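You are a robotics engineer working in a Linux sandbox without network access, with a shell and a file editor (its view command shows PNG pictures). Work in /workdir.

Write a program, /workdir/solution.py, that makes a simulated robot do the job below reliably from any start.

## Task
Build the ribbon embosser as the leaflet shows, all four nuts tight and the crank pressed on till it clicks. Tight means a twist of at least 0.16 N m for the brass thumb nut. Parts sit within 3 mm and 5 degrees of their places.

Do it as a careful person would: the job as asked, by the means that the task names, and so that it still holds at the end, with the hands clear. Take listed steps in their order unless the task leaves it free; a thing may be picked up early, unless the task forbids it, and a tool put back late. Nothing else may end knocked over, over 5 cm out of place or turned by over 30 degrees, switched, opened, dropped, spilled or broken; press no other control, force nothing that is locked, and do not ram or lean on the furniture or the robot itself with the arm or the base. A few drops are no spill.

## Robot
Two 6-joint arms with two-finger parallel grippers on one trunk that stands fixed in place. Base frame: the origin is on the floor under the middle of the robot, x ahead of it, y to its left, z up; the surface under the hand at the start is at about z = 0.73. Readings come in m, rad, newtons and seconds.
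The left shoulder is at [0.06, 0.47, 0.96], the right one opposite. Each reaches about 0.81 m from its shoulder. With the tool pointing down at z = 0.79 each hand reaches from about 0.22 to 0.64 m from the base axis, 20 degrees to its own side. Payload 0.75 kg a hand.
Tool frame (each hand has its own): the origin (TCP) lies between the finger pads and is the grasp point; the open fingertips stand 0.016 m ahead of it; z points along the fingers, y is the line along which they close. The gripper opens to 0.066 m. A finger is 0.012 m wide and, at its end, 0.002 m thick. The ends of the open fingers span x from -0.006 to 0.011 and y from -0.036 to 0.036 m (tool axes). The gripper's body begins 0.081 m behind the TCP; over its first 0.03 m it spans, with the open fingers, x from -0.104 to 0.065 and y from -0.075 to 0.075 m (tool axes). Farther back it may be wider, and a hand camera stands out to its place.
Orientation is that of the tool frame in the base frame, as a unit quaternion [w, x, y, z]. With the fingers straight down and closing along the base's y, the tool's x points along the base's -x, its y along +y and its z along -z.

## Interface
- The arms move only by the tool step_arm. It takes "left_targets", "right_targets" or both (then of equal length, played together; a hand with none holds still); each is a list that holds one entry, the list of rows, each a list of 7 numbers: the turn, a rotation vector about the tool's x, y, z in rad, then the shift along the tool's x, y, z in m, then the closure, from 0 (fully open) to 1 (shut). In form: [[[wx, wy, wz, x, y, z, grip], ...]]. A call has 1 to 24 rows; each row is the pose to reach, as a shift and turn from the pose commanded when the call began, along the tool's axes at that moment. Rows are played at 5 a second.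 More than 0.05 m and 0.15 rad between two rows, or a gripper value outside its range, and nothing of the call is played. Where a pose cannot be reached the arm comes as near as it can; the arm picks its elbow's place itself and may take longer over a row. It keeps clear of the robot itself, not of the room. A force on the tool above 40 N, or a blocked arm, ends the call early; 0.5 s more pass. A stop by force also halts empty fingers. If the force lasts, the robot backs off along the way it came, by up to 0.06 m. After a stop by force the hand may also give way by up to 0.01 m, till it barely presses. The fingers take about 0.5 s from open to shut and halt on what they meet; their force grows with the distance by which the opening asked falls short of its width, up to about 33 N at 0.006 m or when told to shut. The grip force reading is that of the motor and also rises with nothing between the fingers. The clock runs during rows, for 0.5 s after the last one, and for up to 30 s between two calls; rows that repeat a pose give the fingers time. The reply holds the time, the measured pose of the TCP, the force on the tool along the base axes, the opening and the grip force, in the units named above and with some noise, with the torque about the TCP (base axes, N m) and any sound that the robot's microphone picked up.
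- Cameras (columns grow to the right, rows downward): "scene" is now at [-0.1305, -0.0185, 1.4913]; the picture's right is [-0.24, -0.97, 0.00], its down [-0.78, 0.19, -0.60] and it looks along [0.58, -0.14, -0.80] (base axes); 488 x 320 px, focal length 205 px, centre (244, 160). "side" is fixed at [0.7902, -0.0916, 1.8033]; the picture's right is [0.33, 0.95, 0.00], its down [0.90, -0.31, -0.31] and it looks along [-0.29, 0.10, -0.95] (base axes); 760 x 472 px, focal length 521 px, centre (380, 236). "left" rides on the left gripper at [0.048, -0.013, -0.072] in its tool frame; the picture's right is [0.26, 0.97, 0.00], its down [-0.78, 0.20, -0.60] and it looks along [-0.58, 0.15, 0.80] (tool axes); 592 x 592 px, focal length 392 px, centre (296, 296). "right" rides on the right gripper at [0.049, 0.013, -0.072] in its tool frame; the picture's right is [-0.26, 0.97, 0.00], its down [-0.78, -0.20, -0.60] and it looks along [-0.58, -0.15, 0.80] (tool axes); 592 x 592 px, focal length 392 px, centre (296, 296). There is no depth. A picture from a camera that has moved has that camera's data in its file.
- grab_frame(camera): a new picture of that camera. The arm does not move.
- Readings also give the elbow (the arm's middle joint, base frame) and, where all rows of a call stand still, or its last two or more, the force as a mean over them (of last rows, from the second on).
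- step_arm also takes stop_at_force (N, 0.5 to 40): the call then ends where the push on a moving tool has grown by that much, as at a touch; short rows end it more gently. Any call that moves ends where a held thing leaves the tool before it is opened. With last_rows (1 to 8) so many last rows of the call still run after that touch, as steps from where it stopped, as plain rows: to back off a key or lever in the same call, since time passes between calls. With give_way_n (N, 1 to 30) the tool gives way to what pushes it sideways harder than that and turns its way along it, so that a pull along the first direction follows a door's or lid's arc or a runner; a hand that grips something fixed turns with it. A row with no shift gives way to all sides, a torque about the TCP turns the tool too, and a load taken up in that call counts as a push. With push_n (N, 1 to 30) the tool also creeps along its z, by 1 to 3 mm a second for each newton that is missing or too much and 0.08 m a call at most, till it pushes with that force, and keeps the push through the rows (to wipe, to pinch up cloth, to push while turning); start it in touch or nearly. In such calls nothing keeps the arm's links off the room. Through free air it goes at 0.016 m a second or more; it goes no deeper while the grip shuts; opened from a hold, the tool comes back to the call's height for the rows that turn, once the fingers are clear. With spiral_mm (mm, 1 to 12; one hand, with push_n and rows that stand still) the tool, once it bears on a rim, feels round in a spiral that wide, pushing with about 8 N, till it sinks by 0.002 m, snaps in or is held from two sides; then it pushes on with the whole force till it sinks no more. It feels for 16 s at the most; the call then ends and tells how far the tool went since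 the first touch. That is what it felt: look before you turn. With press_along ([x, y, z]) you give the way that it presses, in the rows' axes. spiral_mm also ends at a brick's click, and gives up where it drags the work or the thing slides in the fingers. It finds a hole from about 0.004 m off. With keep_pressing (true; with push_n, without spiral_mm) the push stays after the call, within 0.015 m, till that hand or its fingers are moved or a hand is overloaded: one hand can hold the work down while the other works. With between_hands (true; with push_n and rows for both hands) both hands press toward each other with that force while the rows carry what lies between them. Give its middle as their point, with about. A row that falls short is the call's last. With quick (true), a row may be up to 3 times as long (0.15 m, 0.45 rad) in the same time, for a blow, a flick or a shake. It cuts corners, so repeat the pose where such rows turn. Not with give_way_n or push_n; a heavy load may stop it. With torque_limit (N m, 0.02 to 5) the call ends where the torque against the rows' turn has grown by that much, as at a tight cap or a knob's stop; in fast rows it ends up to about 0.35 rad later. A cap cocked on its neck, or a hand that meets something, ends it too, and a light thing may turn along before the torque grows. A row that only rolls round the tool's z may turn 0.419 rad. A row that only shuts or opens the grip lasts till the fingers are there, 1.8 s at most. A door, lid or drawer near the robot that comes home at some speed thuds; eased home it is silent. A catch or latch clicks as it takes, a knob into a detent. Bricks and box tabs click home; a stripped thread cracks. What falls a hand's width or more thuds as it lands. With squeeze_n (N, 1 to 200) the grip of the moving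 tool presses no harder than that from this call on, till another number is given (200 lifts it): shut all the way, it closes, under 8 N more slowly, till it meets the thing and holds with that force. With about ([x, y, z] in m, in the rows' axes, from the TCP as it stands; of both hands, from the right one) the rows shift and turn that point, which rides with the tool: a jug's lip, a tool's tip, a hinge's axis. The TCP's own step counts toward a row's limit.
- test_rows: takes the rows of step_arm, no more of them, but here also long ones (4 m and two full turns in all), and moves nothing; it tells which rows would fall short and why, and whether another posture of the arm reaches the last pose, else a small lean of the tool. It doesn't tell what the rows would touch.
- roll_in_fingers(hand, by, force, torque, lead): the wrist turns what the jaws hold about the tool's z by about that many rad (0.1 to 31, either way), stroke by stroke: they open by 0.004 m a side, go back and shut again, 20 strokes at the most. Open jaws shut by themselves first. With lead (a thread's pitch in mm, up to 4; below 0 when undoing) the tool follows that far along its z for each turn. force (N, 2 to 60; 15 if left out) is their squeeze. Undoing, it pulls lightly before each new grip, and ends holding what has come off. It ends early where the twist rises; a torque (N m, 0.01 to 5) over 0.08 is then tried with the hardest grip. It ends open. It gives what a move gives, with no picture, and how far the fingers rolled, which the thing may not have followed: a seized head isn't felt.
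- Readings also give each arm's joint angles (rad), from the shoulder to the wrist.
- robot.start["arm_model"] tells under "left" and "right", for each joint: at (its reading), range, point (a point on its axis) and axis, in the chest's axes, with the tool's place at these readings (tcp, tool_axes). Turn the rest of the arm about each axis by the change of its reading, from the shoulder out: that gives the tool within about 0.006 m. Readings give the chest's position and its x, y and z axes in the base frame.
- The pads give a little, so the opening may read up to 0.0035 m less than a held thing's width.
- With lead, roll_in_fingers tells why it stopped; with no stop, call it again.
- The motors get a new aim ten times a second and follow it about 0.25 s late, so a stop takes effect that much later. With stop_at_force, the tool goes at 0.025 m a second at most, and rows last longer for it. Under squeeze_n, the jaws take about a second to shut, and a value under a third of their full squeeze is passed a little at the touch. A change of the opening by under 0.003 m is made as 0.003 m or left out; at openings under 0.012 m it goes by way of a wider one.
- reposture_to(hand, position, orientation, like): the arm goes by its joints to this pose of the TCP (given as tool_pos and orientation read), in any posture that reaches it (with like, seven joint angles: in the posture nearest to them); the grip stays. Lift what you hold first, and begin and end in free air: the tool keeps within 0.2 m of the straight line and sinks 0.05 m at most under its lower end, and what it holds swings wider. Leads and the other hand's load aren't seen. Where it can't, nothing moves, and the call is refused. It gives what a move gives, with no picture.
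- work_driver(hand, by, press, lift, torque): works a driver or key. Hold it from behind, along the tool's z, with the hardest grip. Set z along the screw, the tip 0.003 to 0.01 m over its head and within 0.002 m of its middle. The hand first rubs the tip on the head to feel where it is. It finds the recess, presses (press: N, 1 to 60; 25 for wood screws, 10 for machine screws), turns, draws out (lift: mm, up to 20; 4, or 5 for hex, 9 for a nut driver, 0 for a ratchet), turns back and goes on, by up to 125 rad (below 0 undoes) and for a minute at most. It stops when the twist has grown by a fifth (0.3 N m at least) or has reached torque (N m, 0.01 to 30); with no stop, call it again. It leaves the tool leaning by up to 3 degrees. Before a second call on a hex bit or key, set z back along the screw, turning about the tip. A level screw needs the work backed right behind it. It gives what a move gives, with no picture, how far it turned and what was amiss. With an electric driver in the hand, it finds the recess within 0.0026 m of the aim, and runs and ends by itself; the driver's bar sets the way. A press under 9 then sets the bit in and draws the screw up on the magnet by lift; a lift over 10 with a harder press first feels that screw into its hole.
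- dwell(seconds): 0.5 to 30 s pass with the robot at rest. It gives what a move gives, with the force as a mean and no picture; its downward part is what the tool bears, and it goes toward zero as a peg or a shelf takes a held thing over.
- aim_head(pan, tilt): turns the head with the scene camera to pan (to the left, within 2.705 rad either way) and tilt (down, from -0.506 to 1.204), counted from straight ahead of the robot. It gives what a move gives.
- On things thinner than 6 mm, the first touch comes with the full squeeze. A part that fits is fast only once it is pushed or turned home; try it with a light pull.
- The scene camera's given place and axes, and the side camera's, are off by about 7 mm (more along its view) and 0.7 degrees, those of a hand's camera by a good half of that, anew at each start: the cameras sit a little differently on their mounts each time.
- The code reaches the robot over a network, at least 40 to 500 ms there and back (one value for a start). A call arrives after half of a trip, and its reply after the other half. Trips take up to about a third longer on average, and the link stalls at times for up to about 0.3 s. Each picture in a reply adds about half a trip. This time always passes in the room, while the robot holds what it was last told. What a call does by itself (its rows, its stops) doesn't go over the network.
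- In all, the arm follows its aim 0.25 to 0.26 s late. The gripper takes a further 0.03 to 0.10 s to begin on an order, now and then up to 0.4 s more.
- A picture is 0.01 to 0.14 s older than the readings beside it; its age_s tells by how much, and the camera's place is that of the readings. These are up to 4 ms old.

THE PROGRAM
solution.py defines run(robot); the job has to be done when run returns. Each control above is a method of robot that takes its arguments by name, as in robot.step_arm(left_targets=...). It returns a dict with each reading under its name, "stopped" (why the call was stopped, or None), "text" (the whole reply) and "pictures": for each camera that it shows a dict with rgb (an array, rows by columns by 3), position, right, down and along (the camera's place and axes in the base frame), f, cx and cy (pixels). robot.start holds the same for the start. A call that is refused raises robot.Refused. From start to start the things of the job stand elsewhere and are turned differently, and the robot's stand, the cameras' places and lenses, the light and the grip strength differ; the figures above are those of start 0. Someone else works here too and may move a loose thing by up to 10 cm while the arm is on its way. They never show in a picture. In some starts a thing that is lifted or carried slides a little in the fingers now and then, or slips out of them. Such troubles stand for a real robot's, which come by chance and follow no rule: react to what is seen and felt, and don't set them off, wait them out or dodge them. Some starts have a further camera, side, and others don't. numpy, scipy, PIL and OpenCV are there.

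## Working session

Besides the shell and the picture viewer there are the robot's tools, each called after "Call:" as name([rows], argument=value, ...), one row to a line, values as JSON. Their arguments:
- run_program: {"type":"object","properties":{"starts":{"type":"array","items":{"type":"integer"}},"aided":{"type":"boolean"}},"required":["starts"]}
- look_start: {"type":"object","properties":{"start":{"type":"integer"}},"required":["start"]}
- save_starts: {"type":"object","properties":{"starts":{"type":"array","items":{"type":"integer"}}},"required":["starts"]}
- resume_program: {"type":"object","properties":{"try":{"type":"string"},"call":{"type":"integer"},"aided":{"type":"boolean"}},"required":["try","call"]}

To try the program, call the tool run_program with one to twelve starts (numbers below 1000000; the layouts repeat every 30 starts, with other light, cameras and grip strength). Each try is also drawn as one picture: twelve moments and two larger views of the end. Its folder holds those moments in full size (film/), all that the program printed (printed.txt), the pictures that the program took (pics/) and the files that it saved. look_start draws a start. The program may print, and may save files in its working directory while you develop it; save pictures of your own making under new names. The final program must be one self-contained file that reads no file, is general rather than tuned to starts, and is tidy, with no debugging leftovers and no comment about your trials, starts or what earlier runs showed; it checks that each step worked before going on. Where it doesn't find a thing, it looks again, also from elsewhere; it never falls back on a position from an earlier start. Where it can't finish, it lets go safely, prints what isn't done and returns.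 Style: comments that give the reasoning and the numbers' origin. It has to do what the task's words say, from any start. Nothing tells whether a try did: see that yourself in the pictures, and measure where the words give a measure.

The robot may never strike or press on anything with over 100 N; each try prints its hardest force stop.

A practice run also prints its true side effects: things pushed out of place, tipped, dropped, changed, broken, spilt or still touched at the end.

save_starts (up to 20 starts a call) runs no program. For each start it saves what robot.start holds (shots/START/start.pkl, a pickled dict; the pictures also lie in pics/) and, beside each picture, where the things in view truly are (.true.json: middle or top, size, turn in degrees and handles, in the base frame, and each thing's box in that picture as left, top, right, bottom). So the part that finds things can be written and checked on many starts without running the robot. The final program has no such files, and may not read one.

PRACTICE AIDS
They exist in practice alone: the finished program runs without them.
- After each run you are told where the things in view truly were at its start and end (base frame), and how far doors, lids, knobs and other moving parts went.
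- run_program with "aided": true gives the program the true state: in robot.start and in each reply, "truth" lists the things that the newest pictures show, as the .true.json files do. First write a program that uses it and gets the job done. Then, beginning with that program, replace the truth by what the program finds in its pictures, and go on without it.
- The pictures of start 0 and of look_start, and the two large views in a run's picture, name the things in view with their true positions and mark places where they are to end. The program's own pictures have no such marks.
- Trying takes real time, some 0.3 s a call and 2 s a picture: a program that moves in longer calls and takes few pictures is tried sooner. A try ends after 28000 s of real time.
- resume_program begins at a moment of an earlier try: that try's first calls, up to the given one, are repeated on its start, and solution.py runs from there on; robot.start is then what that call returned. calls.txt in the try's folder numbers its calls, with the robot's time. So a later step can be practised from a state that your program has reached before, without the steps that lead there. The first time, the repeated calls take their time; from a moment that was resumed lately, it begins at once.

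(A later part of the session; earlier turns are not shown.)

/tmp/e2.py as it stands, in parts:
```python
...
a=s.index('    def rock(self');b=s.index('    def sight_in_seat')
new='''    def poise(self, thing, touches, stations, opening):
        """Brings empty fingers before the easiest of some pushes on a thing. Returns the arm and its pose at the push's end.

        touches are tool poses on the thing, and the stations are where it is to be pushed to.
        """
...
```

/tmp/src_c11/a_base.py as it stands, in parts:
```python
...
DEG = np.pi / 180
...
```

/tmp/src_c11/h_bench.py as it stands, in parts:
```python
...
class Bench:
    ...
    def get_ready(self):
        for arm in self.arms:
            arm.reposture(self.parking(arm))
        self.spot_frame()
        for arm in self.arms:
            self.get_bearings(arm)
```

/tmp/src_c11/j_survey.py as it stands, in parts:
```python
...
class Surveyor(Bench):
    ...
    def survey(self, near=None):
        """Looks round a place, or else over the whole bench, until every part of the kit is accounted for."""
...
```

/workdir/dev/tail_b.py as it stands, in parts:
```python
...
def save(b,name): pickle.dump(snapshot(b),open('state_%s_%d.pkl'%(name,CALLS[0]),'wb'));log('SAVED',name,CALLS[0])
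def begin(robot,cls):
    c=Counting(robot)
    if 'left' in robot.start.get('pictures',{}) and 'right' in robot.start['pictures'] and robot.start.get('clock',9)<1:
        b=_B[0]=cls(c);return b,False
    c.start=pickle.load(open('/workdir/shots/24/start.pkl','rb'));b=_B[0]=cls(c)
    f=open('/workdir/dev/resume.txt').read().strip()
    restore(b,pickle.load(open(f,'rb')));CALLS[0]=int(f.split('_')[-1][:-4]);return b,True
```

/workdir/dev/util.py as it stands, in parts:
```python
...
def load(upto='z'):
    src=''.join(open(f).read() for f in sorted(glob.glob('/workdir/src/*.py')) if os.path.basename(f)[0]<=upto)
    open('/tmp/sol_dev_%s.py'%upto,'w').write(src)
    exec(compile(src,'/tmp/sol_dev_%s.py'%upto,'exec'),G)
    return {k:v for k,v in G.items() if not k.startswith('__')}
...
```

View /tmp/a.png

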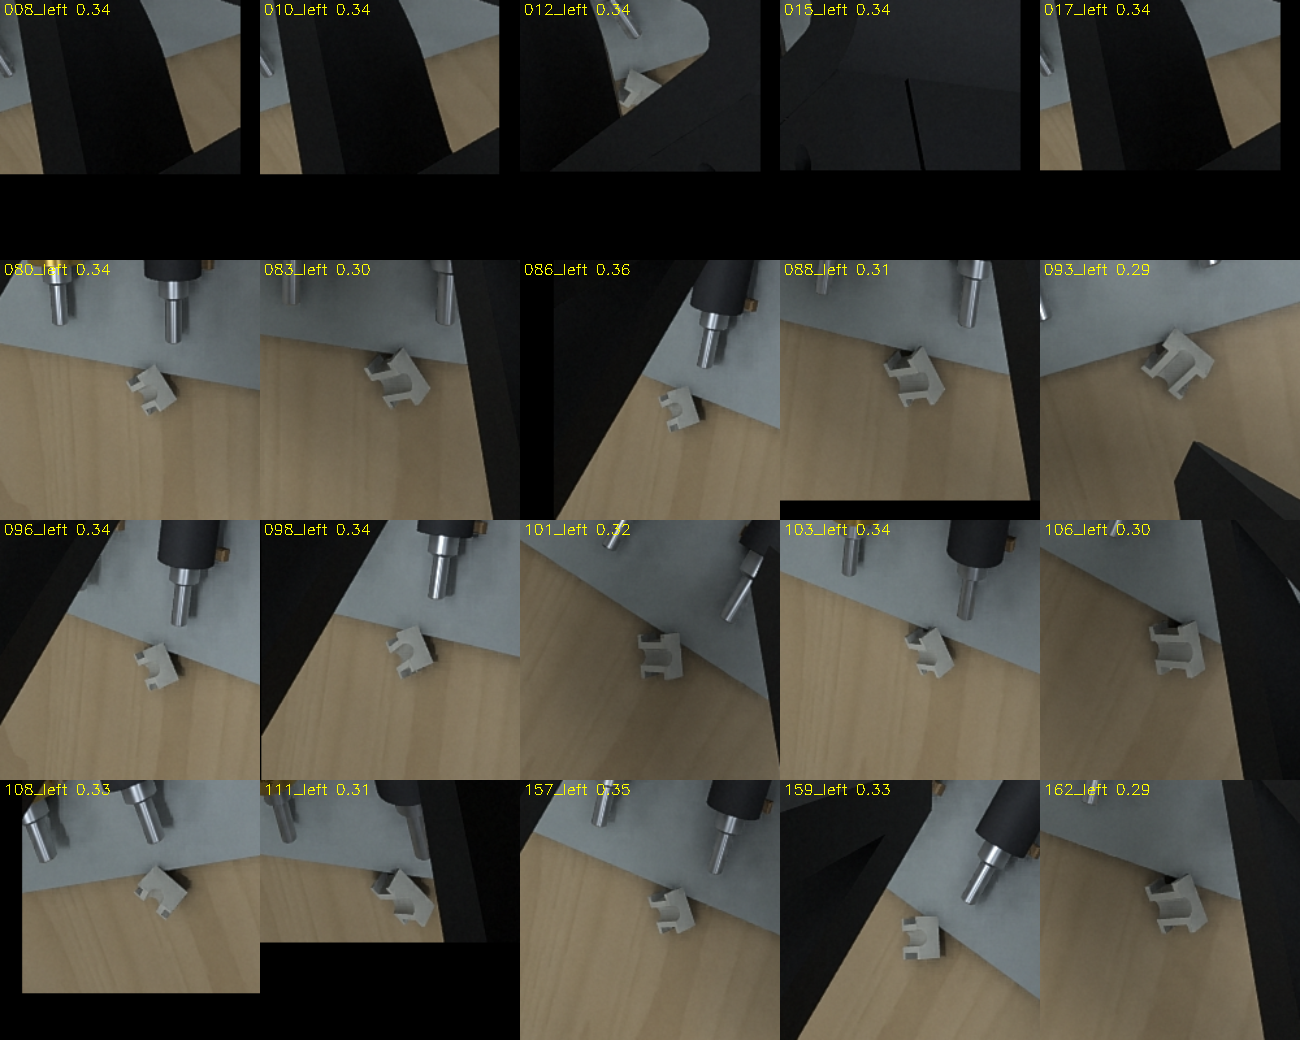

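```bash
cd /workdir && cat src/k_handling.py src/i_plan.py
```

```text
# ---------------------------------------------------------------- taking and leaving parts

class Handler(Surveyor):
    def refit(self, view, thing, shift, angle):
        """Corrects the pose of a lying thing from a close picture."""
        prior = lying_prior(self.frame, thing.kind, thing.pose, shift, angle)
        fit = find(view, thing.kind.solid, thing.pose, prior, self.neighbours(thing))
        if fit.score < 0.27:
            raise Trouble("the %s is no longer where it was" % thing.kind.name)
        thing.pose = fit.pose

    def check_hold(self, arm, view, doubts=(((1.5, 0.4, 1.5), 0.4), ((3, 0.6, 3), (2, 8, 1.5))), others=()):
        """Corrects the held part's pose in the hand. False if too little of it is in sight for that.

        It may have slid, or swung round the closing line: doubts gives the mm and degrees to expect
        in each case. A swing is hard to see from some sides, so it is believed only if it fits clearly better.
        """
        thing, in_hand = arm.held
        solid, tips = Solid.joined([(thing.kind.solid, pose(-TIP) @ in_hand)]), arm.pose @ pose(TIP)
        thing.pose = arm.pose @ in_hand
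        fits = [find(view, solid, tips, spread(np.eye(4), np.array(shift) * MM, np.array(angle) * DEG),
                     [*self.neighbours(thing), *others]) for shift, angle in doubts]
        fit = fits[1] if fits[1].score > 1.15 * fits[0].score else fits[0]
        in_sight = fit.count >= 40
        if (in_sight and fit.score < 0.27) or arm.width < EMPTY:
            raise Trouble("the %s isn't seen in the fingers" % thing.kind.name)
        if in_sight:
            thing.pose = fit.pose @ pose(-TIP) @ in_hand
            arm.held = thing, inv(arm.pose) @ thing.pose
        return in_sight

    def grasp(self, arm, thing, number, symmetry):
        kind = thing.kind
        grip, width = kind.grips[number, symmetry], kind.widths[number]
        thing.setbacks[number] += 0.3
        self.park(self.other(arm))
        arm.opening = widest_opening(self.relief([thing]), thing.pose @ grip, width)
        self.travel(arm, arm.joints(thing.pose @ grip @ pose(-APPROACH * Z)))
        for back, shift, angle in ((25 * MM, 4 * MM, 6 * DEG), (10 * MM, 1.5 * MM, 2 * DEG)):
            self.refit(arm.look(), thing, shift, angle)
            arm.follow((arm.line(thing.pose @ grip @ pose(-back * Z)), SLOW))
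        arm.reach(thing.pose @ grip)
        # Shutting centres the part between the fingers and turns it parallel to them.
        off = to_twist(inv(arm.pose) @ thing.pose @ grip) * [1, 1, 0, 1, 0, 1]
        arm.held, arm.taken_at = (thing, from_twist(off) @ inv(grip)), arm.pose
        arm.grip(0)
        if not max(width - 5 * MM, EMPTY) < arm.width < width + 2.5 * MM:
            raise Trouble("the fingers didn't shut on the %s as they should" % kind.name)

    def lift(self, arm):
        thing = arm.held[0]
        arm.follow((arm.line(pose(lift_off(thing.kind, thing.pose, way=thing.way_out).way) @ arm.pose), GENTLE * 1.5), free=False)
        if thing.way_out is not None:
            arm.taken_at, thing.way_out = None, None
        self.check_hold(arm, arm.look())

    def swing_in(self, arm):
        """Moves a grasped roller that is too far out to be lifted into the nearer cradle, which is empty by then.

        The shoulder holds still: the elbow takes the roller over the pegs, and the hand swings round the roller's axis.
        """
        thing, in_hand = arm.held
        start, path = arm.pose @ in_hand, []
        end = thing.kind.nearest(self.frame @ NEAR_CRADLE, start)
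        for share, height in ((0, 8), *((share, 17) for share in np.linspace(0, 1, 9)), (1, 7), (1, -2.5)):
            q = arm.joints(pose(height * MM * Z) @ between(start, end, share) @ spins(1, np.arange(-50, 50, 0.1) * DEG) @ inv(in_hand))
            path.append(q[np.argmin(np.abs(q[:, 1] - arm.q[1]) + 0.02 * q[:, 2] + np.isinf(strain(q)))])
        path = np.array(path)
        if np.abs(path[:, 1] - arm.q[1]).max() > 0.01 or not self.relief().clear(arm.tool(path[:-1]), self.sweep(arm), 0).all():
            raise Trouble("the %s can't be drawn nearer" % thing.kind.name)
        path[:, 1], arm.push[1] = arm.q[1], 0
        arm.follow((path, GENTLE * 2), free=False)
        self.let_go(arm)
        thing.pose, thing.setbacks = end, 0 * thing.setbacks

    def bring(self, arm, T, step=GENTLE * 1.5, free=True):
        """Moves the held part straight to a pose. Returns what is still missing to there."""
        arm.follow((arm.line(T @ inv(arm.held[1])), step), free=free)
        return T[:3, 3] - (arm.pose @ arm.held[1])[:3, 3]

    def sidestep(self, arm):
        """How far the open hand had best move along its x before it draws back, lest a finger hook under a nut."""
        obstacles = cKDTree(np.concatenate([apply(T, solid.points) for solid, T in [(FRAME, self.frame)] + self.placed()]))
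        steps, points = np.array([0, -3, 3, -6, 6]) * MM, finger_points(arm.width)
        paths = approach(arm.pose @ np.array([pose(step * X) for step in steps]))[:, :4]
        room = np.minimum(obstacles.query(apply(paths, points), distance_upper_bound=6 * MM)[0], 6 * MM)
        lack = np.maximum(np.where(points[:, 2] < 0, 6 * MM, 2.5 * MM) - room, 0)
        return steps[np.argmin(lack.max(-1).mean(1) + 0.15 * np.abs(steps))]

    def withdraw(self, arm):
        step = self.sidestep(arm)
        if step:
            arm.follow((arm.line(arm.pose @ pose(step * X)), GENTLE), free=False)
        arm.draw_back()

    def let_go(self, arm):
        thing, in_hand = arm.held
        thing.pose = arm.pose @ in_hand
        arm.grip(widest_opening(self.relief(), arm.pose, arm.width + 1 * MM))
        arm.held = None
        self.withdraw(arm)

    def set_down(self, arm, T):
        thing = arm.held[0]
        self.check_hold(arm, arm.look())
        self.bring(arm, pose(5 * MM * Z) @ T)
        self.bring(arm, pose(-2 * MM * Z) @ T, GENTLE, free=False)
        self.let_go(arm)
        thing.pose, thing.setbacks = T, 0 * thing.setbacks

    def put_back(self, arm):
        """Returns what the hand holds to where it was taken, a place that is sure to suit the grip."""
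        thing = arm.held[0]
        if arm.taken_at is None:        # it came out of its seat
            relief = self.relief()
            station, T = destination(arm, relief, stopovers(self.frame, relief, thing), arm.width)
            if station is None:
                raise Trouble("there is no place to put the %s down" % thing.kind.name)
            arm.taken_at = T @ inv(arm.held[1])
        if apart(arm.pose, arm.taken_at)[0] > 30 * MM:
            self.travel(arm, arm.joints(pose(lift_off(thing.kind, thing.pose).way) @ arm.taken_at))
        arm.follow((arm.line(arm.taken_at), GENTLE), free=False)
        self.let_go(arm)

    def choose(self, kind, goals):
        """The loose part of a kind that is easiest to bring to one of the goals, and the first move for it."""
        plans = []
        for detours in (False, True):
            for thing in [t for t in self.loose(kind) if t.way_out is not None] or self.loose(kind):
                # One that leans on the mat's edge sits askew in the fingers, so it is laid flat first.
                relief, direct = self.relief([thing]), not at_edge(self.frame, kind, thing.pose)
                stops = stopovers(self.frame, relief, thing) if detours else ()
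                cost, move = plan(self.arms, relief, thing, goals, stops, direct)
                if move is not None:
                    plans.append((cost, thing, *move))
            if plans and min(p[0] for p in plans) < STOPOVER_COST + 0.5:
                break
        if not plans:
            raise Trouble("no %s is to be had" % kind.name)
        return min(plans, key=lambda p: p[0])[1:]

    def fetch(self, kind, goals):
        """Brings a part before one of the goals: (the arm that holds it, that goal, its pose there)."""
        for _ in range(5):
            thing, arm, number, symmetry, station = self.choose(kind, goals)
            self.busy_with = thing
            self.grasp(arm, thing, number, symmetry)
            if thing.way_out is None and arm.overload(thing.middle, kind.weight):
                self.swing_in(arm)
                continue
            self.lift(arm)
            station, T = destination(arm, self.relief(), goals if station in goals else [station], kind.widths[number])
            if station is None:
                raise Trouble("the %s sits too far askew in the fingers" % kind.name)
            self.travel(arm, arm.joints(pose(station.way) @ T @ inv(arm.held[1])))
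            if station in goals:
                return arm, station, T
            self.set_down(arm, T)
        raise Trouble("the %s gets no nearer to its seat" % kind.name)

    def empty_hands(self):
        """After a mishap: puts back what is held, and gets both hands out of the way."""
        for arm in self.arms:
            if arm.held:
                arm.grip(0)
            if arm.held and arm.width < EMPTY:
                arm.held[0].pose, arm.held = arm.pose @ arm.held[1], None
            elif arm.held:
                self.put_back(arm)
            elif arm.opening == 0 and arm.width > EMPTY:        # shut on a part that is in the frame
                arm.grip(min(arm.width + GAPS[1], FULL_OPENING))
                self.withdraw(arm)
            elif arm.adrift and self.sidestep(arm):             # caught on something
                self.withdraw(arm)
        for arm in self.arms:
            self.park(arm)


# ---------------------------------------------------------------- choosing arms and grips
# Most seats can only be reached with the hand leaning, and some parts lie on their sides or beyond
# the reach of the arm that has to fit them. So a part may be set down on the way and gripped anew.

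APPROACH = 55 * MM          # the empty hand comes and goes along its fingers, from this far
GAPS = (20 * MM, 13 * MM, 7 * MM)   # how much wider than a part the fingers open, where there is room
STOPOVER_COST = 2.0


class Station:
    """A pose at which a part is taken or left; way leads from there into free air.

    The part may be turned from that pose by the slack, about each axis, if the hand needs it.
    """

    def __init__(self, T, way, cost=0.0, drop=0.0, slack=0.0):
        self.pose, self.way, self.cost, self.drop, self.slack = T, way, cost, drop, slack

    def variants(self):
        turns = np.array(list(itertools.product((0, -1, 1), repeat=3)))[:27 if self.slack else 1]
        return [Station(self.pose @ turn(v * self.slack), self.way, self.cost + 0.2 * np.abs(v) @ [0.5, 1, 1]) for v in turns]


def reach_costs(arm, grips, station, weight=0.0):
    """For each grip: how hard it is for the arm to work at a station, with that weight; infinite if it can't."""
    tools = station.pose @ grips
    costs = np.full(tools.shape[:-2], np.inf)
    wrists = tools[..., :3, 3] - HAND * tools[..., :3, 2]
    hopeful = (tools[..., 2, 2] < -0.1) & (np.linalg.norm(wrists - arm.shoulder[:3, 3], axis=-1) < 0.61)
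    tools = tools[hopeful]
    q = arm.joints(np.array([tools, tools @ pose(-APPROACH * Z), pose(station.way) @ tools]))
    smooth = np.abs(q - q[0]).max((0, 2)) < 0.9
    # An upright hand is the surest, and a leaning one sees more with its camera on top.
    costs[hopeful] = (np.where(smooth, 2.5 * strain(q).max(0), np.inf) + 0.8 * (1 + tools[:, 2, 2])
                      + 0.15 * np.maximum(-tools[:, 2, 0], 0))
    # With a load on a nearly straight arm, the joints' friction reads as the 40 N at which the robot stops.
    costs[hopeful] += 0.7 * weight * np.maximum(1.15 - q[0, :, 2], 0) + 10 * arm.overload(station.pose[:3, 3], weight)
    return costs


def approach(tools):
    return tools[..., None, :, :] @ np.array([pose(-back * Z) for back in APPROACH * np.linspace(0, 1, 7) ** 1.5])


def squeeze_costs(relief, tools, width, station):
    """For each tool pose: a cost for little room round the hand at a station, infinite for none.

    The fingers' inner faces need no margin, for the part between them guides them.
    """
    loaded = np.array([pose(share * station.way) for share in np.linspace(0, 1, 8) ** 1.5]) @ tools[:, None]
    costs = 0.3 * (relief.room(approach(tools), finger_points(min(width + GAPS[1], FULL_OPENING)), 0).min(1) < 0)
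    for path, opening in ((approach(tools), width + GAPS[2]), (loaded, width + 3 * MM)):
        points = finger_points(opening)
        room = relief.room(path, points, 0).min(1)
        costs += np.where((room > 0) & (relief.room(path, BODY_POINTS, 1).min(1) > 0), 0, np.inf)
        costs += 0.15 * np.clip(1 - room / (3 * MM), 0, 1) + 0.2 * (relief.room(path, BODY_POINTS, 2).min(1) < 0)
        costs += 0.25 * (relief.room(path, points[points[:, 2] < 5 * MM], 1).min(1) < 0)
    return costs


def lift_off(kind, T, cost=0.0, way=None):
    return Station(T, (10 * MM + 0.15 * kind.radius) * Z if way is None else way, cost)


def stopovers(frame, relief, thing, count=150):
    """Free places for a part to rest, upright or as it lies, chiefly between the two arms.

    They are on the mat's near half, for the far one has the cradles of the rollers and tables.
    """
    kind = thing.kind
    x, y, yaw = np.array(list(itertools.product(range(MAT[0] + 25, -55, 15), range(MAT[2] + 25, MAT[3] - 20, 20),
                                                np.arange(0, 360, 15) * DEG))).T
    poses = spins(2, yaw)
    poses[:, :3, 3] = np.c_[x, y, np.full(len(x), MAT_TOP)] * MM
    poses = frame @ poses
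    order = np.argsort(np.abs(poses[:, 1, 3]) + poses[:, 0, 3] / 2 + 0.2 * np.random.default_rng(0).random(len(x)))
    lying = np.argmax([(kind.symmetries[:, :3, :3] @ rest[2, :3] @ thing.pose[2, :3]).max() for rest in kind.rests])
    stops, level = [], apply(frame, MAT_TOP * MM * Z)[2]
    for rest in {0, lying}:
        places = poses[order[:4000]] @ kind.rests[rest]
        points = apply(places, kind.points)
        free = (np.abs(relief.at(points) - level) < 2 * MM) & (relief.at(points, relief.grown[2]) < level + 14 * MM)
        stops += [lift_off(kind, T, 1.0 * (rest > 0)) for T in places[free.all(1)][:count // (3 if rest else 1)]]
    return stops


def plan(arms, relief, thing, goals, stops=(), direct=True):
    """The cheapest chain of moves that takes a thing to one of the goals, by a stop unless it may go direct.

    Returns its cost and its first move: (arm, grip's number, symmetry's number, where to). Room is
    costly to check, so it is only checked for chains that would otherwise be the best.
    """
    kind = thing.kind
    stations = [lift_off(kind, thing.pose, way=thing.way_out), *stops, *goals]
    first_goal = 1 + len(stops)
    first_reach = len(stations) if direct else first_goal
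    variants = np.array([[reach_costs(arm, kind.grips, station, kind.weight) for arm in arms] for station in stations], np.float32)
    costs = variants.min(-1) + (kind.grip_costs + thing.setbacks) / 2        # by station, arm and grip
    costs[first_goal:, :, ~kind.firm] = np.inf
    fees, checked = np.array([station.cost for station in stations]), {}
    while True:
        to_go = np.array([np.inf] * first_goal + [0] * len(goals))
        for _ in range(3):
            arrive = costs + (to_go + fees)[:, None, None]
            arrive[0] = np.inf
            leave = (costs[:first_goal] + arrive.min(0)).reshape(first_goal, -1)
            leave[0] = (costs[0] + arrive[:first_reach].min(0)).ravel()
            to_go[:first_goal] = leave.min(1) + STOPOVER_COST
        if not np.isfinite(to_go[0]):
            return np.inf, None
        chain, here = [], 0
        while here < first_goal:
            a, g = np.unravel_index(leave[here].argmin(), costs.shape[1:])
            chain += [(here, a, g), (int(arrive[:None if here else first_reach, a, g].argmin()), a, g)]
            here = chain[-1][0]
        unchecked = [key for key in chain if key not in checked]
        if not unchecked:
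            _, a, g = chain[0]
            return to_go[0] - STOPOVER_COST, (arms[a], g, checked[chain[0]], stations[chain[1][0]])
        for key in unchecked:
            station, g, own = stations[key[0]], key[2], variants[key]
            possible = np.isfinite(own)
            before = own.min()
            own[possible] += squeeze_costs(relief, station.pose @ kind.grips[g, possible], kind.widths[g], station)
            checked[key] = own.argmin()
            costs[key] += own.min() - before


def destination(arm, relief, stations, width):
    """The best of the stations for what the arm holds, as it holds it: (station, the part's pose there)."""
    thing, in_hand = arm.held
    grips = thing.kind.symmetries @ inv(in_hand)
    places = [(station, variant) for station in stations for variant in station.variants()
              if relief.room(pose(variant.way) @ variant.pose, thing.kind.points, 0) > 0]
    costs = np.array([reach_costs(arm, grips, variant, thing.kind.weight) + variant.cost for _, variant in places])
    best = np.inf, None, None
    for k in np.argsort(costs, axis=None):
        (station, variant), symmetry = places[k // len(grips)], k % len(grips)
        if costs.flat[k] >= best[0]:
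            break
        cost = costs.flat[k] + squeeze_costs(relief, variant.pose @ grips[[symmetry]], width, variant)[0]
        if cost < best[0]:
            best = cost, station, variant.pose @ thing.kind.symmetries[symmetry]
    return best[1:]


def widest_opening(relief, tool, width):
    """How far the fingers may open round a part of that width."""
    for gap in GAPS:
        opening = min(width + gap, FULL_OPENING)
        if relief.room(approach(tool), finger_points(opening), 0).min() > 1 * MM:
            break
    return opening
```

```bash
cd /workdir && cat src/c_view.py; sed -n 1,200p src/h_bench.py; cat dev/t_all.py | head -40; cat runs/042_start361/pics/088_left.json
```

```text
# ---------------------------------------------------------------- pictures

def sample(image, uv):
    uv = np.asarray(uv, np.float32)
    flat = cv2.remap(image, uv.reshape(len(uv), -1, 2), None, cv2.INTER_LINEAR, borderMode=cv2.BORDER_CONSTANT)
    return flat.reshape(uv.shape[:-1] + image.shape[2:])


class View:
    """A picture, its camera's pose, and what is known to block the sight."""

    def __init__(self, picture):
        self.rgb = np.asarray(picture["rgb"], np.float32)
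        self.f = float(picture["f"])
        self.centre = np.array([picture["cx"], picture["cy"]]) - 0.5       # in pixel indices
        axes = np.array([picture[k] for k in ("right", "down", "along")], float).T
        self.given = pose(picture["position"], nearest_rotation(axes))
        self.camera = self.given
        self.free = np.ones(self.rgb.shape[:2], np.float32)
        smooth = cv2.GaussianBlur(self.rgb, (0, 0), 0.8)
        self.dx, self.dy = (cv2.Scharr(smooth, -1, i, 1 - i) / 32 for i in (1, 0))
        # Most of a picture is plain, so the lower gradients tell its grain.
        self.grain = max(0.15, np.percentile(np.linalg.norm(self.dx[::3, ::3], axis=2), 40))
        self.edge_maps = {}

    def cut_out(self, points):
        """The part of the picture round some points, to be kept without the rest."""
        uv = self.pixel(points)
        (u0, v0), (u1, v1) = (np.maximum(corner, 0).astype(int) for corner in (uv.min(0) - 25, uv.max(0) + 25))
        part = copy.copy(self)
        part.rgb, part.dx, part.dy, part.free = (a[v0:v1, u0:u1].copy() for a in (self.rgb, self.dx, self.dy, self.free))
        part.centre, part.edge_maps = self.centre - [u0, v0], {}
        return part

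    def project(self, points):
        """Pixels of points given in the camera's frame."""
        return points[..., :2] / np.maximum(points[..., 2:], 1e-3) * self.f + self.centre

    def pixel(self, points):
        return self.project(apply(inv(self.camera), np.asarray(points, float)))

    def on_level(self, uv, z):
        """Where the rays through these pixels meet the level plane at height z."""
        uv = np.asarray(uv, float)
        rays = np.concatenate([(uv - self.centre) / self.f, np.ones(uv.shape[:-1] + (1,))], -1)
        rays = rays @ self.camera[:3, :3].T
        return self.camera[:3, 3] + rays * (z - self.camera[2, 3]) / np.minimum(rays[..., 2:], -1e-3)

    def cover(self, solid, T):
        """The mask of the pixels that a solid covers."""
        triangles = apply(inv(self.camera) @ T, solid.triangles)
        mask = np.zeros(self.free.shape, np.uint8)
        for corners in self.project(triangles[(triangles[..., 2] > 2 * MM).all(1)]):
            cv2.fillConvexPoly(mask, (corners * 8).round().astype(np.int32), 1, shift=3)
        return mask

    def edges(self, solid, T, others=(), pitch=3.0):
        """A solid's visible edge points and their tangents, in its own frame, some pitch pixels apart."""
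        M = inv(self.camera) @ T
        index = solid.outline(inv(M)[:3, 3])
        p = apply(M, solid.points[index])
        uv = self.project(p)
        keep = (p[:, 2] > 10 * MM) & np.all((uv > 4) & (uv < np.array(self.free.shape[::-1]) - 5), 1)
        if not keep.any():
            return np.zeros((0, 3)), np.zeros((0, 3))
        keep &= sample(self.free, uv) > 0.99
        # Thin out evenly: a point is kept with the share of the pitch that it stands for.
        t = solid.tangents[index] @ M[:3, :3].T
        length = np.linalg.norm(self.project(p + t * solid.spacing) - uv, axis=1)
        keep &= np.diff(np.floor(np.cumsum(np.minimum(length / pitch, 1) * keep)), prepend=0) > 0
        index, p = index[keep], p[keep]
        for other, place in ((solid, T), *others):
            keep = ~hidden(p, apply(inv(self.camera) @ place, other.triangles))
            index, p = index[keep], p[keep]
        return solid.points[index], solid.tangents[index]

    def edge_map(self, slack):
        """For each of eight directions, how much more edge runs that way than others within slack pixels."""
        if slack not in self.edge_maps:
            xx, yy, xy = (cv2.blur(cv2.transform(a * b, np.ones((1, 3))), (3, 3))
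                          for a, b in ((self.dx, self.dx), (self.dy, self.dy), (self.dx, self.dy)))
            size = np.sqrt(np.hypot(xx - yy, 2 * xy))
            clear = np.maximum(size - self.grain, 0) * (size > 0.8 * cv2.dilate(size, np.ones((3, 3)))) * self.free
            strength = clear / (clear + 4 * self.grain)
            cos, sin = ((xx - yy) / (size ** 2 + 1e-6), 2 * xy / (size ** 2 + 1e-6))
            wide = np.ones((2 * (slack // 2) + 1,) * 2)
            maps = np.array([cv2.GaussianBlur(cv2.dilate(
                strength * np.maximum(2.5 * (cos * float(np.cos(a)) + sin * float(np.sin(a))) - 1.5, 0), wide),
                (0, 0), slack / 2) for a in np.arange(8) * np.pi / 4])
            maps -= maps.mean(0)
            maps[:, [0, -1]] = maps[:, :, [0, -1]] = 0
            self.edge_maps[slack] = maps
        return self.edge_maps[slack]

    def edge_peaks(self, uv, normal, reach):
        """Offsets along the normals at which the picture has edges, and their strengths (0 to 1)."""
        steps = np.arange(-reach - 1, reach + 2)
        tangent = normal @ [[0, 1], [-1, 0]]
        at = (uv[:, None, None] + steps[:, None, None] * normal[:, None, None]
              + np.array([-1.5, 0, 1.5])[:, None] * tangent[:, None, None])
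        dx, dy = sample(self.dx, at).mean(2), sample(self.dy, at).mean(2)
        across, along = (np.linalg.norm(dx * d[:, 0, None, None] + dy * d[:, 1, None, None], axis=2)
                         for d in (normal, tangent))
        before, here, after = across[:, :-2], across[:, 1:-1], across[:, 2:]
        peak = (here >= before) & (here > after) & (sample(self.free, at[:, 1:-1, 1]) > 0.5)
        offset = steps[1:-1] + peak * 0.5 * (after - before) / np.maximum(2 * here - before - after, 1e-6)
        clear = np.maximum(here - 2 * along[:, 1:-1] - self.grain, 0) * peak
        return offset, clear / (clear + 3 * self.grain)


class Match:
    """The edges that a picture offers round the outline of a solid at a guessed pose."""

    def __init__(self, view, solid, T, others, reach, pitch=3.0):
        self.view = view
        self.points, self.tangents = view.edges(solid, T, others, pitch)
        if len(self.points):
            M = inv(view.camera) @ T
            self.uv = view.project(apply(M, self.points))
            ahead = view.project(apply(M, self.points + self.tangents * 0.1 * MM))
            self.normal = unit(ahead - self.uv) @ [[0, -1], [1, 0]]
            self.offsets, self.strengths = view.edge_peaks(self.uv, self.normal, int(np.ceil(reach)))

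    def pull(self, T, aside, blur):
        """Each point's offset to the edges within about blur pixels, the trust in it, and the
        offset's derivatives by a twist of the solid and by the camera's being aside."""
        M = inv(self.view.camera) @ T
        p = apply(M, self.points) + [*aside, 0]
        gap = self.offsets - ((self.view.project(p) - self.uv) * self.normal).sum(1)[:, None]
        w = self.strengths * np.exp(-0.5 * (gap / blur) ** 2)
        total = w.sum(1)
        slope = np.c_[self.normal, -(self.normal * p[:, :2]).sum(1) / p[:, 2]] * self.view.f / p[:, 2:]
        own = slope @ M[:3, :3]
        return ((w * gap).sum(1) / np.maximum(total, 1e-9), total / (total + 0.15),
                np.c_[np.cross(self.points, own), own], slope[:, :2])


def spread(T, shift, angle, axes=np.eye(3)):
    """Information matrix on a twist of T, from standard deviations along the given base axes."""
    B = np.kron(np.eye(2), axes.T @ T[:3, :3])
    return B.T @ np.diag(1 / np.r_[np.broadcast_to(angle, 3), np.broadcast_to(shift, 3)] ** 2) @ B


class Fit:
    """The pose at which a solid's edges lie on those of one or more pictures.

    It is drawn to the guess by the prior. The pictures' edges attract from reach pixels away at
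    first, and from ever nearer. score is the share of the outline that ends up on an edge, and
    weakest is that share for the direction that does worst.
    Neighbouring points share their errors, so all together count as no more than worth points
    that are each a pixel unsure.
    """

    def __init__(self, views, solid, guess, prior, others=(), reach=8.0, start=None, pitch=3.0, worth=25):
        T = guess if start is None else start
        self.score, self.weakest, self.count, self.information = 0.0, 0.0, 0, prior
        blur, asides = reach / 2, np.zeros((len(views), 2))
        firmness = 1 / (1.2 * MM if len(views) > 1 else 1e-6) ** 2      # by so much two pictures disagree
        while True:
            matches = {k: Match(v, solid, T, others, 2.5 * blur + 1 + 3 * (len(views) > 1), pitch) for k, v in enumerate(views)}
            seeing = [k for k, match in matches.items() if len(match.points)]
            if not seeing:
                break
            for _ in range(5):
                gap, trust, J, beside = zip(*(matches[k].pull(T, asides[k], blur) for k in seeing))
                gap, trust, J = np.concatenate(gap), np.concatenate(trust), np.c_[np.concatenate(J), block_diag(*beside)]
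                w = trust / max(1.0, blur / 2) ** 2 / (1 + len(trust) / (worth * len(seeing)))
                information = block_diag(prior, firmness * np.eye(2 * len(seeing))) + (J.T * w) @ J
                back = np.r_[prior @ to_twist(inv(guess) @ T), firmness * asides[seeing].ravel()]
                step = np.linalg.solve(information, J.T @ (w * gap) - back)
                T, self.information = T @ from_twist(step[:6]), information[:6, :6]
                asides[seeing] += step[6:].reshape(-1, 2)
            if blur <= 0.8:
                hits = trust * np.exp(-gap ** 2) / 0.85
                normals = np.concatenate([matches[k].normal for k in seeing])
                shares = np.linalg.solve(normals.T @ normals + 1e-3 * np.eye(2), (normals.T * hits) @ normals)
                self.score, self.weakest, self.count = hits.mean(), np.linalg.eigvals(shares).real.min(), len(hits)
                break
            blur = max(0.8, blur / 1.8)
        self.pose = T


DRAWS = np.random.default_rng(0).normal(size=(4000, 6)).astype(np.float32)


def scan(view, solid, guess, prior, others=(), slack=4, draws=2000):
    """Of random poses round a guess, the one whose outline meets most edges: (merit, pose)."""
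    points, tangents = view.edges(solid, guess, others, pitch=slack + 1)
    if len(points) < 10:
        return 0.0, guess
    keep = np.linspace(0, len(points) - 1, min(len(points), 200)).astype(int)
    points, tangents = points[keep], tangents[keep]
    M = inv(view.camera) @ guess
    p = apply(M, points)
    uv = view.project(p)
    way = view.project(apply(M, points + tangents * 0.1 * MM)) - uv
    direction = np.round(np.arctan2(way[:, 0], -way[:, 1]) * 8 / np.pi).astype(np.int32) % 8
    twists = DRAWS[:draws] @ np.linalg.cholesky(np.linalg.inv(prior)).T.astype(np.float32)
    maps = view.edge_map(slack)
    index = direction
    for k, size in ((1, maps.shape[1]), (0, maps.shape[2])):       # pixels move linearly with small twists
        slope = (M[k, :3] - p[:, k, None] / p[:, 2:] * M[2, :3]) * view.f / p[:, 2:]
        moved = twists @ np.c_[np.cross(points, slope), slope].T.astype(np.float32) + (uv[:, k] + 0.5).astype(np.float32)
        index = index * size + np.clip(moved, 0, size - 1).astype(np.int32)
    merit = maps.take(index).mean(1)
    return float(merit.max()), guess @ from_twist(twists[merit.argmax()].astype(float))


def find(view, solid, guess, prior, others=(), slack=4, worth=25):
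    """A fit that also succeeds when the guess is many pixels off."""
    rough = scan(view, solid, guess, prior / 1.5, others, 2 * slack)[1]
    finer = scan(view, solid, rough, prior * 6, others, slack)[1]
    fits = [Fit([view], solid, guess, prior, others, reach=1.5 * slack, start=start, worth=worth) for start in (finer, guess)]
    return max(fits, key=lambda fit: fit.score)


# ---------------------------------------------------------------- the bench: what is known, and looking

DOWN = pose(axes=np.diag([-1.0, 1.0, -1.0]))       # fingers straight down, the hand camera looking ahead
TABLE_HEIGHT = 0.73                                # from the task's description; the pictures refine it


class Thing:
    def __init__(self, kind, T):
        self.kind, self.pose = kind, T
        self.seat = None                                # once fitted: its pose in the frame
        self.way_out = None                             # if it has stuck in its seat: the way into free air
        self.votes, self.views, self.guesses = 0.0, [], []      # what speaks for its being there
        self.setbacks = np.zeros(len(kind.grips))       # by grip: a cost for having failed

    @property
    def middle(self):
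        return apply(self.pose, self.kind.middle)


class Bench:
    def __init__(self, robot):
        self.robot = robot
        self.arms = [Arm(robot, side) for side in ("left", "right")]
        self.frame = None
        self.things, self.busy_with = [], None
        self.dice = np.random.default_rng(0)
        self.sightings = []         # of the frame: (arm, joints, its pose in the camera, weights)
        self.frame_in_doubt = False

    # ------------------------------------------------------------ moving about

    def placed(self, without=()):
        """The solids of the parts that aren't in a hand, with their poses."""
        return [(t.kind.solid, t.pose if t.seat is None else self.frame @ t.seat) for t in self.things
                if t not in without and not any(arm.held and arm.held[0] is t for arm in self.arms)]

    def built(self):
        return [(t.kind.solid, self.frame @ t.seat) for t in self.things if t.seat is not None]

    def relief(self, without=(), moving=None):
        """The obstacles, less some things; for an arm that is to move, the other hand is among them."""
        solids = [(FRAME, self.frame), (SURROUNDINGS, self.frame)] + self.placed(without)
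        if moving and not self.is_parked(self.other(moving)):
            solids += self.other(moving).solids()
        return Relief(apply(self.frame, TABLE_TOP * MM * Z)[2], solids)

    @staticmethod
    def sweep(arm):
        """Points on the fingers, as they are and as they are told to be, and on what they hold."""
        if arm.held:
            thing, in_hand = arm.held
            return np.r_[finger_points(arm.width), apply(in_hand, thing.kind.points)]
        return np.r_[finger_points(arm.width), finger_points(arm.opening)]

    @staticmethod
    def parking(arm):
        """High on its own side, where the other arm never comes."""
        return arm.joints(pose([0.31, 0.46 * arm.sign, 1.03]) @ DOWN)

    def other(self, arm):
        return self.arms[arm is self.arms[0]]

    def is_parked(self, arm):
        return np.abs(arm.q - self.parking(arm)).max() < 0.1

    def park(self, arm):
        if not self.is_parked(arm):
            self.travel(arm, self.parking(arm), alone=False)

    def travel(self, arm, q, alone=True):
        if alone:
            self.park(self.other(arm))
        out, *onward = route(arm, self.relief(moving=None if alone else arm), q, self.sweep(arm))
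        if arm.adrift:
            arm.follow(out, free=False)
            arm.reposture(arm.q + arm.lead(arm.q)[0])
            arm.follow(*onward)
        else:
            arm.follow(out, *onward)

    def viewpoint(self, arm, target, distance, elevation, heading, relief, shown=None):
        """A free posture from which the hand camera sees a point, about as asked.

        heading is the direction of view, counted from that in which the shoulder sees the point.
        If there are points to be shown, it matters more that the frame hides few of them.
        """
        bearing = arm.bearing(target)
        swivel, lean, roll, farther = np.array(list(itertools.product(
            np.arange(-3, 4) * 20 * DEG, np.arange(-1, 5) * 15 * DEG, np.arange(-5, 6) * 30 * DEG, (1, 1.25, 1.6)))).T
        tools = spins(2, bearing + swivel) @ spins(1, -lean) @ DOWN @ spins(2, roll)
        cameras = tools @ arm.mount
        sight = cameras[:, :3, :3] @ unit(np.array([0, -0.2, 1]))       # just above the fingertips
        eyes = target - sight * (distance * farther)[:, None]
        tools[:, :3, 3] = eyes - cameras[:, :3, 3]
        q = arm.joints(tools)
        askew = np.angle(np.exp(1j * (np.arctan2(sight[:, 1], sight[:, 0]) - bearing - heading)))
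        cost = (strain(q) + np.abs(np.arcsin(-sight[:, 2]) - elevation) / (20 * DEG) + 3 * (farther - 1)
                + np.abs(askew) * np.cos(elevation) / (20 * DEG) + 0.1 * np.abs(q - arm.q).sum(1))
        best, points = np.argsort(cost)[:min(500, np.isfinite(cost).sum())], self.sweep(arm)
        if shown is not None:
            walls = np.concatenate([apply(T, solid.triangles) for solid, T in [(FRAME, self.frame)] + self.built()])
            best = best[relief.clear(tools[best], points, 2)][:150]
            best = sorted(best, key=lambda k: cost[k] + 10 * hidden(shown - eyes[k], walls - eyes[k]).mean())
        for k in best:
            ray = np.linspace(target - 0.04 * sight[k], eyes[k], 80)
            if relief.clear(tools[k], points, 2) and (shown is not None or (ray[:, 2] > relief.at(ray)).all()):
                return q[k]
        raise Trouble("the %s hand has no place to look from" % arm.side)

    def look_at(self, arm, target, distance, elevation, heading=0.0, alone=True, shown=None):
        arm.opening = FULL_OPENING
        relief = self.relief(moving=None if alone else arm)
        self.travel(arm, self.viewpoint(arm, target, distance, elevation, heading, relief, shown), alone)
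        return arm.look()

    # ------------------------------------------------------------ the frame, and calibration

    def spot_frame(self):
        """Sets the frame roughly: it is the largest teal patch within reach that the head sees."""
        for pan, tilt in ((0, 0.9), (0.4, 0.9), (-0.4, 0.9), (0, 0.6)):
            self.robot.aim_head(pan=pan, tilt=tilt)
            view = View(self.robot.grab_frame(camera="scene")["pictures"]["scene"])
            r, g, b = np.moveaxis(cv2.blur(view.rgb, (3, 3)) + 5, 2, 0)
            teal = (np.minimum(g, b) > 1.35 * r) & (np.abs(np.log(b / g)) < 0.22)
            _, _, stats, centres = cv2.connectedComponentsWithStats(teal.astype(np.uint8))
            places = view.on_level(centres, TABLE_HEIGHT + 0.04)
            areas = stats[:, 4] * (np.linalg.norm(places - view.camera[:3, 3], axis=1) / view.f) ** 2
            areas[0] = 0
            areas[(np.abs(places[:, :2] - [0.5, 0]) > [0.25, 0.45]).any(1)] = 0
            if areas.max() > 0.008:         # half of its base plate
                self.frame = pose([*places[areas.argmax(), :2], TABLE_HEIGHT - TABLE_TOP * MM])
                return
        raise Trouble("the frame is nowhere to be seen")

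    def mount_camera(self, arm):
        """Finds where the camera sits on the hand, from the fingers at three openings."""
        prior = spread(np.eye(4), np.array([3, 3, 5.5]) * MM, 0.5 * DEG)
        usual, error, good = inv(from_twist(np.array(CAMERA_MOUNTS[arm.side]))), np.eye(4), 0
        for opening in (FULL_OPENING, 40 * MM, 14 * MM, FULL_OPENING, 50 * MM, 28 * MM):
            arm.grip(opening)
            view = arm.look()
            view.camera, view.free = np.eye(4), np.ones_like(view.free)
            solid = Solid.joined([(fingers(arm.width), usual)])
            fit = find(view, solid, error, prior, slack=6, worth=2000)
            if fit.score < 0.55:            # far off: try again from where that has led
                fit = find(view, solid, fit.pose, prior, slack=6, worth=2000)
            if fit.score > 0.48:
                error, prior, good = fit.pose, fit.information / (1 if good else 20), good + 1
                arm.mount = inv(error @ usual)
            if good == 3:
                return
        raise Trouble("the %s hand's camera doesn't make out the fingers" % arm.side)

    def in_the_way(self, arm):
        """What hides parts of the frame from a hand's camera."""
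        return self.built() + arm.solids()[2:] + ([] if self.is_parked(self.other(arm)) else self.other(arm).solids()[1:])

    def frame_as_seen(self, arm, view, place):
        """The frame's pose as a picture has it, which takes out what error the calibration leaves near that place."""
        middle = pose(place)
        prior = spread(self.frame @ middle, np.array([1.5, 1.5, 0.6]) * MM, 0.1 * DEG)
        fit = find(view, Solid.joined([(FRAME, inv(middle))]), self.frame @ middle, prior, self.in_the_way(arm), slack=3)
        seen = fit.score > 0.3 and fit.count > 100
        self.frame_in_doubt |= not seen or apart(fit.pose, self.frame @ middle)[0] > 2.5 * MM
        return fit.pose @ inv(middle) if seen else self.frame

    def sight_frame(self, arm, view, shift=2.5 * MM, angle=0.6 * DEG, guesses=None):
        """Notes the frame's pose in a picture, for calibrating. False if it isn't made out."""
        guesses = [self.frame] if guesses is None else guesses
        prior = spread(self.frame, shift, angle)
        if len(guesses) > 1:
            guesses = sorted(guesses, key=lambda T: -scan(view, FRAME, T, prior, slack=8, draws=4000)[0])[:3]
        fit = max((find(view, FRAME, T, prior, self.in_the_way(arm), worth=200) for T in guesses), key=lambda fit: fit.score)
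        if fit.score < 0.4 or fit.count < 120:
            return False
        # Beside the fit's own error, encoder steps and play put the hand 0.5 mm and 0.12 degrees off.
        hand = inv(fit.pose) @ arm.pose
        carry = np.block([[hand[:3, :3], np.zeros((3, 3))], [np.cross(hand[:3, 3], hand[:3, :3].T).T, hand[:3, :3]]])
        noise = np.linalg.inv(fit.information) + (carry * np.repeat([0.12 * DEG, 0.5 * MM], 3) ** 2) @ carry.T
        self.sightings.append((arm, view.q, inv(view.camera) @ fit.pose, np.linalg.inv(np.linalg.cholesky(noise))))
        return True

    def calibrate(self):
        """Fits the arms' errors and the frame's pose to all sightings of the frame.

        The sizes expected of the errors: a degree or so in the arm's joints and several in the
        wrist's; the frame stands level on the mat.
        """
        level = pose([*self.frame[:2, 3], TABLE_HEIGHT - TABLE_TOP * MM])
        sizes = np.r_[np.tile(np.r_[np.array([1.2, 0.8, 0.8, 3, 2, 5, 0.3, 0.3, 0.3]) * DEG, [0.6 * MM] * 3], 2),
                      0.1 * DEG, 0.1 * DEG, 1.0, 0.05, 0.05, 2 * MM]

        def residuals(x):
            parts, errors = [x], x * sizes
            for k, arm in enumerate(self.arms):
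                own = [s[1:] for s in self.sightings if s[0] is arm]
                if own:
                    q, seen, weights = (np.array(column) for column in zip(*own))
# offline planning of all seats from surveyed poses
import sys;sys.path.insert(0,'/workdir/dev')
from util import *
globals().update(load('z'))
class R: pass
def mk(n):
    r=R();r.start=pickle.load(open('/workdir/shots/%d/start.pkl'%(n%30),'rb'));b=Builder(r)
    b.frame,th=pickle.load(open('/workdir/dev/found%d.pkl'%n,'rb'));b.things=[Thing(KINDS[k],T) for k,T in th];return b
if __name__=='__main__':
  for n in map(int,sys.argv[1:]):
    b=mk(n);out=[];t0=time.time()
    for seat in SEATS:
        goals=seat.stations(b.frame);s=seat.kind.name[:3]+':'
        for hop in range(5):
            try: t,a,g,sy,st=b.choose(seat.kind,goals)
            except Trouble: s+='FAIL';t=b.loose(seat.kind)[0] if b.loose(seat.kind) else None;break
            tool=t.pose@t.kind.grips[g,sy];s+='%s%d'%(a.side[0].upper(),np.arccos(min(1,-tool[2,2]))/DEG)
            if st in goals: s+='g%d'%goals.index(st) if goals.index(st) else '';break
            a.held=t,inv(t.kind.grips[g,sy]);a.width=t.kind.widths[g];t.pose=destination(a,b.relief(),[st],a.width)[1];a.held=None;s+='>'
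        if t: t.seat=seat.pose
        if seat.kind is NUT and t:
            a,tools=best_stroke(b.arms,b.relief([t]),b.frame@seat.pose);s+='[%s%.0f/%d]'%(a.side[0],np.arccos(-tools[0][2,2])/DEG,5*len(tools)-5)
        out.append(s)
    print(n,(b.frame[:2,3]*1e3).round(),'%.0fs'%(time.time()-t0),' '.join(out),flush=True)
{"position": [0.5809, 0.0831, 1.0604], "right": [-0.9747, -0.1383, -0.176], "down": [-0.1307, 0.99, -0.054], "along": [0.1817, -0.0296, -0.9829], "f": 392.2, "cx": 296.0, "cy": 296.0, "age_s": 0.021}
```

```bash
cd /workdir && cat > dev/tail_s.py <<'E'
def run(robot):
    b,resumed=begin(robot,Builder)
    b.get_ready();log('READY',b.frame[:3,3]*1e3,*(a.errors[:6]/DEG for a in b.arms));b.survey();save(b,'surveyed')
    print(len(b.things),CALLS[0])
E
ls shots | tr '\n' ' '; ls shots/1 shots/1/pics; python3 - <<'E'
import json,glob,numpy as np
for n in range(30):
    T={}
    for f in glob.glob('shots/%d/pics/*.true.json'%n):
        d=json.load(open(f))
        for t in (d if isinstance(d,list) else d.get('things',[])):
            T[(t['name'],tuple(np.round(t['centre'],3)))]=t
    print(n,len(T),[(k[0][:9],k[1][:2],round(t['tilt'])) for k,t in T.items() if 3<abs(t.get('tilt',0))<85 and 'roller' not in k[0]])
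E
```

```text
0 1 10 11 12 13 14 15 16 17 18 19 2 20 21 22 23 24 25 26 27 28 29 3 4 5 6 7 8 9 shots/1:
pics
start.pkl

shots/1/pics:
000_left.json
000_left.png
000_left.true.json
000_right.json
000_right.png
000_right.true.json
000_scene.json
000_scene.png
000_scene.true.json
000_side.json
000_side.png
000_side.true.json
0 16 [('blue uppe', (np.float64(0.511), np.float64(0.336)), 26), ('bridge ba', (np.float64(0.536), np.float64(-0.323)), 15), ('feed tabl', (np.float64(0.677), np.float64(-0.366)), 69)]
1 16 [('white low', (np.float64(0.576), np.float64(0.233)), 27)]
2 16 []
3 16 [('white low', (np.float64(0.359), np.float64(0.227)), 28)]
4 16 [('white low', (np.float64(0.279), np.float64(0.283)), 28)]
5 16 [('brass thu', (np.float64(0.448), np.float64(-0.331)), 23)]
6 16 []
7 16 []
8 16 []
9 16 [('white low', (np.float64(0.508), np.float64(0.283)), 27), ('feed tabl', (np.float64(0.54), np.float64(-0.438)), 69)]
10 16 [('white low', (np.float64(0.546), np.float64(0.278)), 23)]
11 16 [('blue uppe', (np.float64(0.296), np.float64(0.233)), 23)]
12 16 []
13 16 [('black mid', (np.float64(0.448), np.float64(0.28)), 25), ('feed tabl', (np.float64(0.588), np.float64(-0.432)), 69)]
14 16 [('feed tabl', (np.float64(0.696), np.float64(-0.359)), 69)]
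15 16 [('white low', (np.float64(0.433), np.float64(0.286)), 26)]
16 16 []
17 16 [('feed tabl', (np.float64(0.706), np.float64(-0.368)), 60), ('brass thu', (np.float64(0.536), np.float64(-0.33)), 26)]
18 16 [('white low', (np.float64(0.526), np.float64(0.277)), 24)]
19 16 []
20 16 []
21 16 []
22 16 [('white low', (np.float64(0.391), np.float64(0.38)), 26)]
23 16 [('white low', (np.float64(0.478), np.float64(0.325)), 30)]
24 16 []
25 16 [('blue uppe', (np.float64(0.345), np.float64(0.269)), 27)]
26 16 [('black mid', (np.float64(0.291), np.float64(0.339)), 20), ('bridge ba', (np.float64(0.477), np.float64(-0.329)), 17)]
27 16 [('feed tabl', (np.float64(0.672), np.float64(-0.529)), 69)]
28 16 [('feed tabl', (np.float64(0.673), np.float64(-0.477)), 60)]
29 16 []
```

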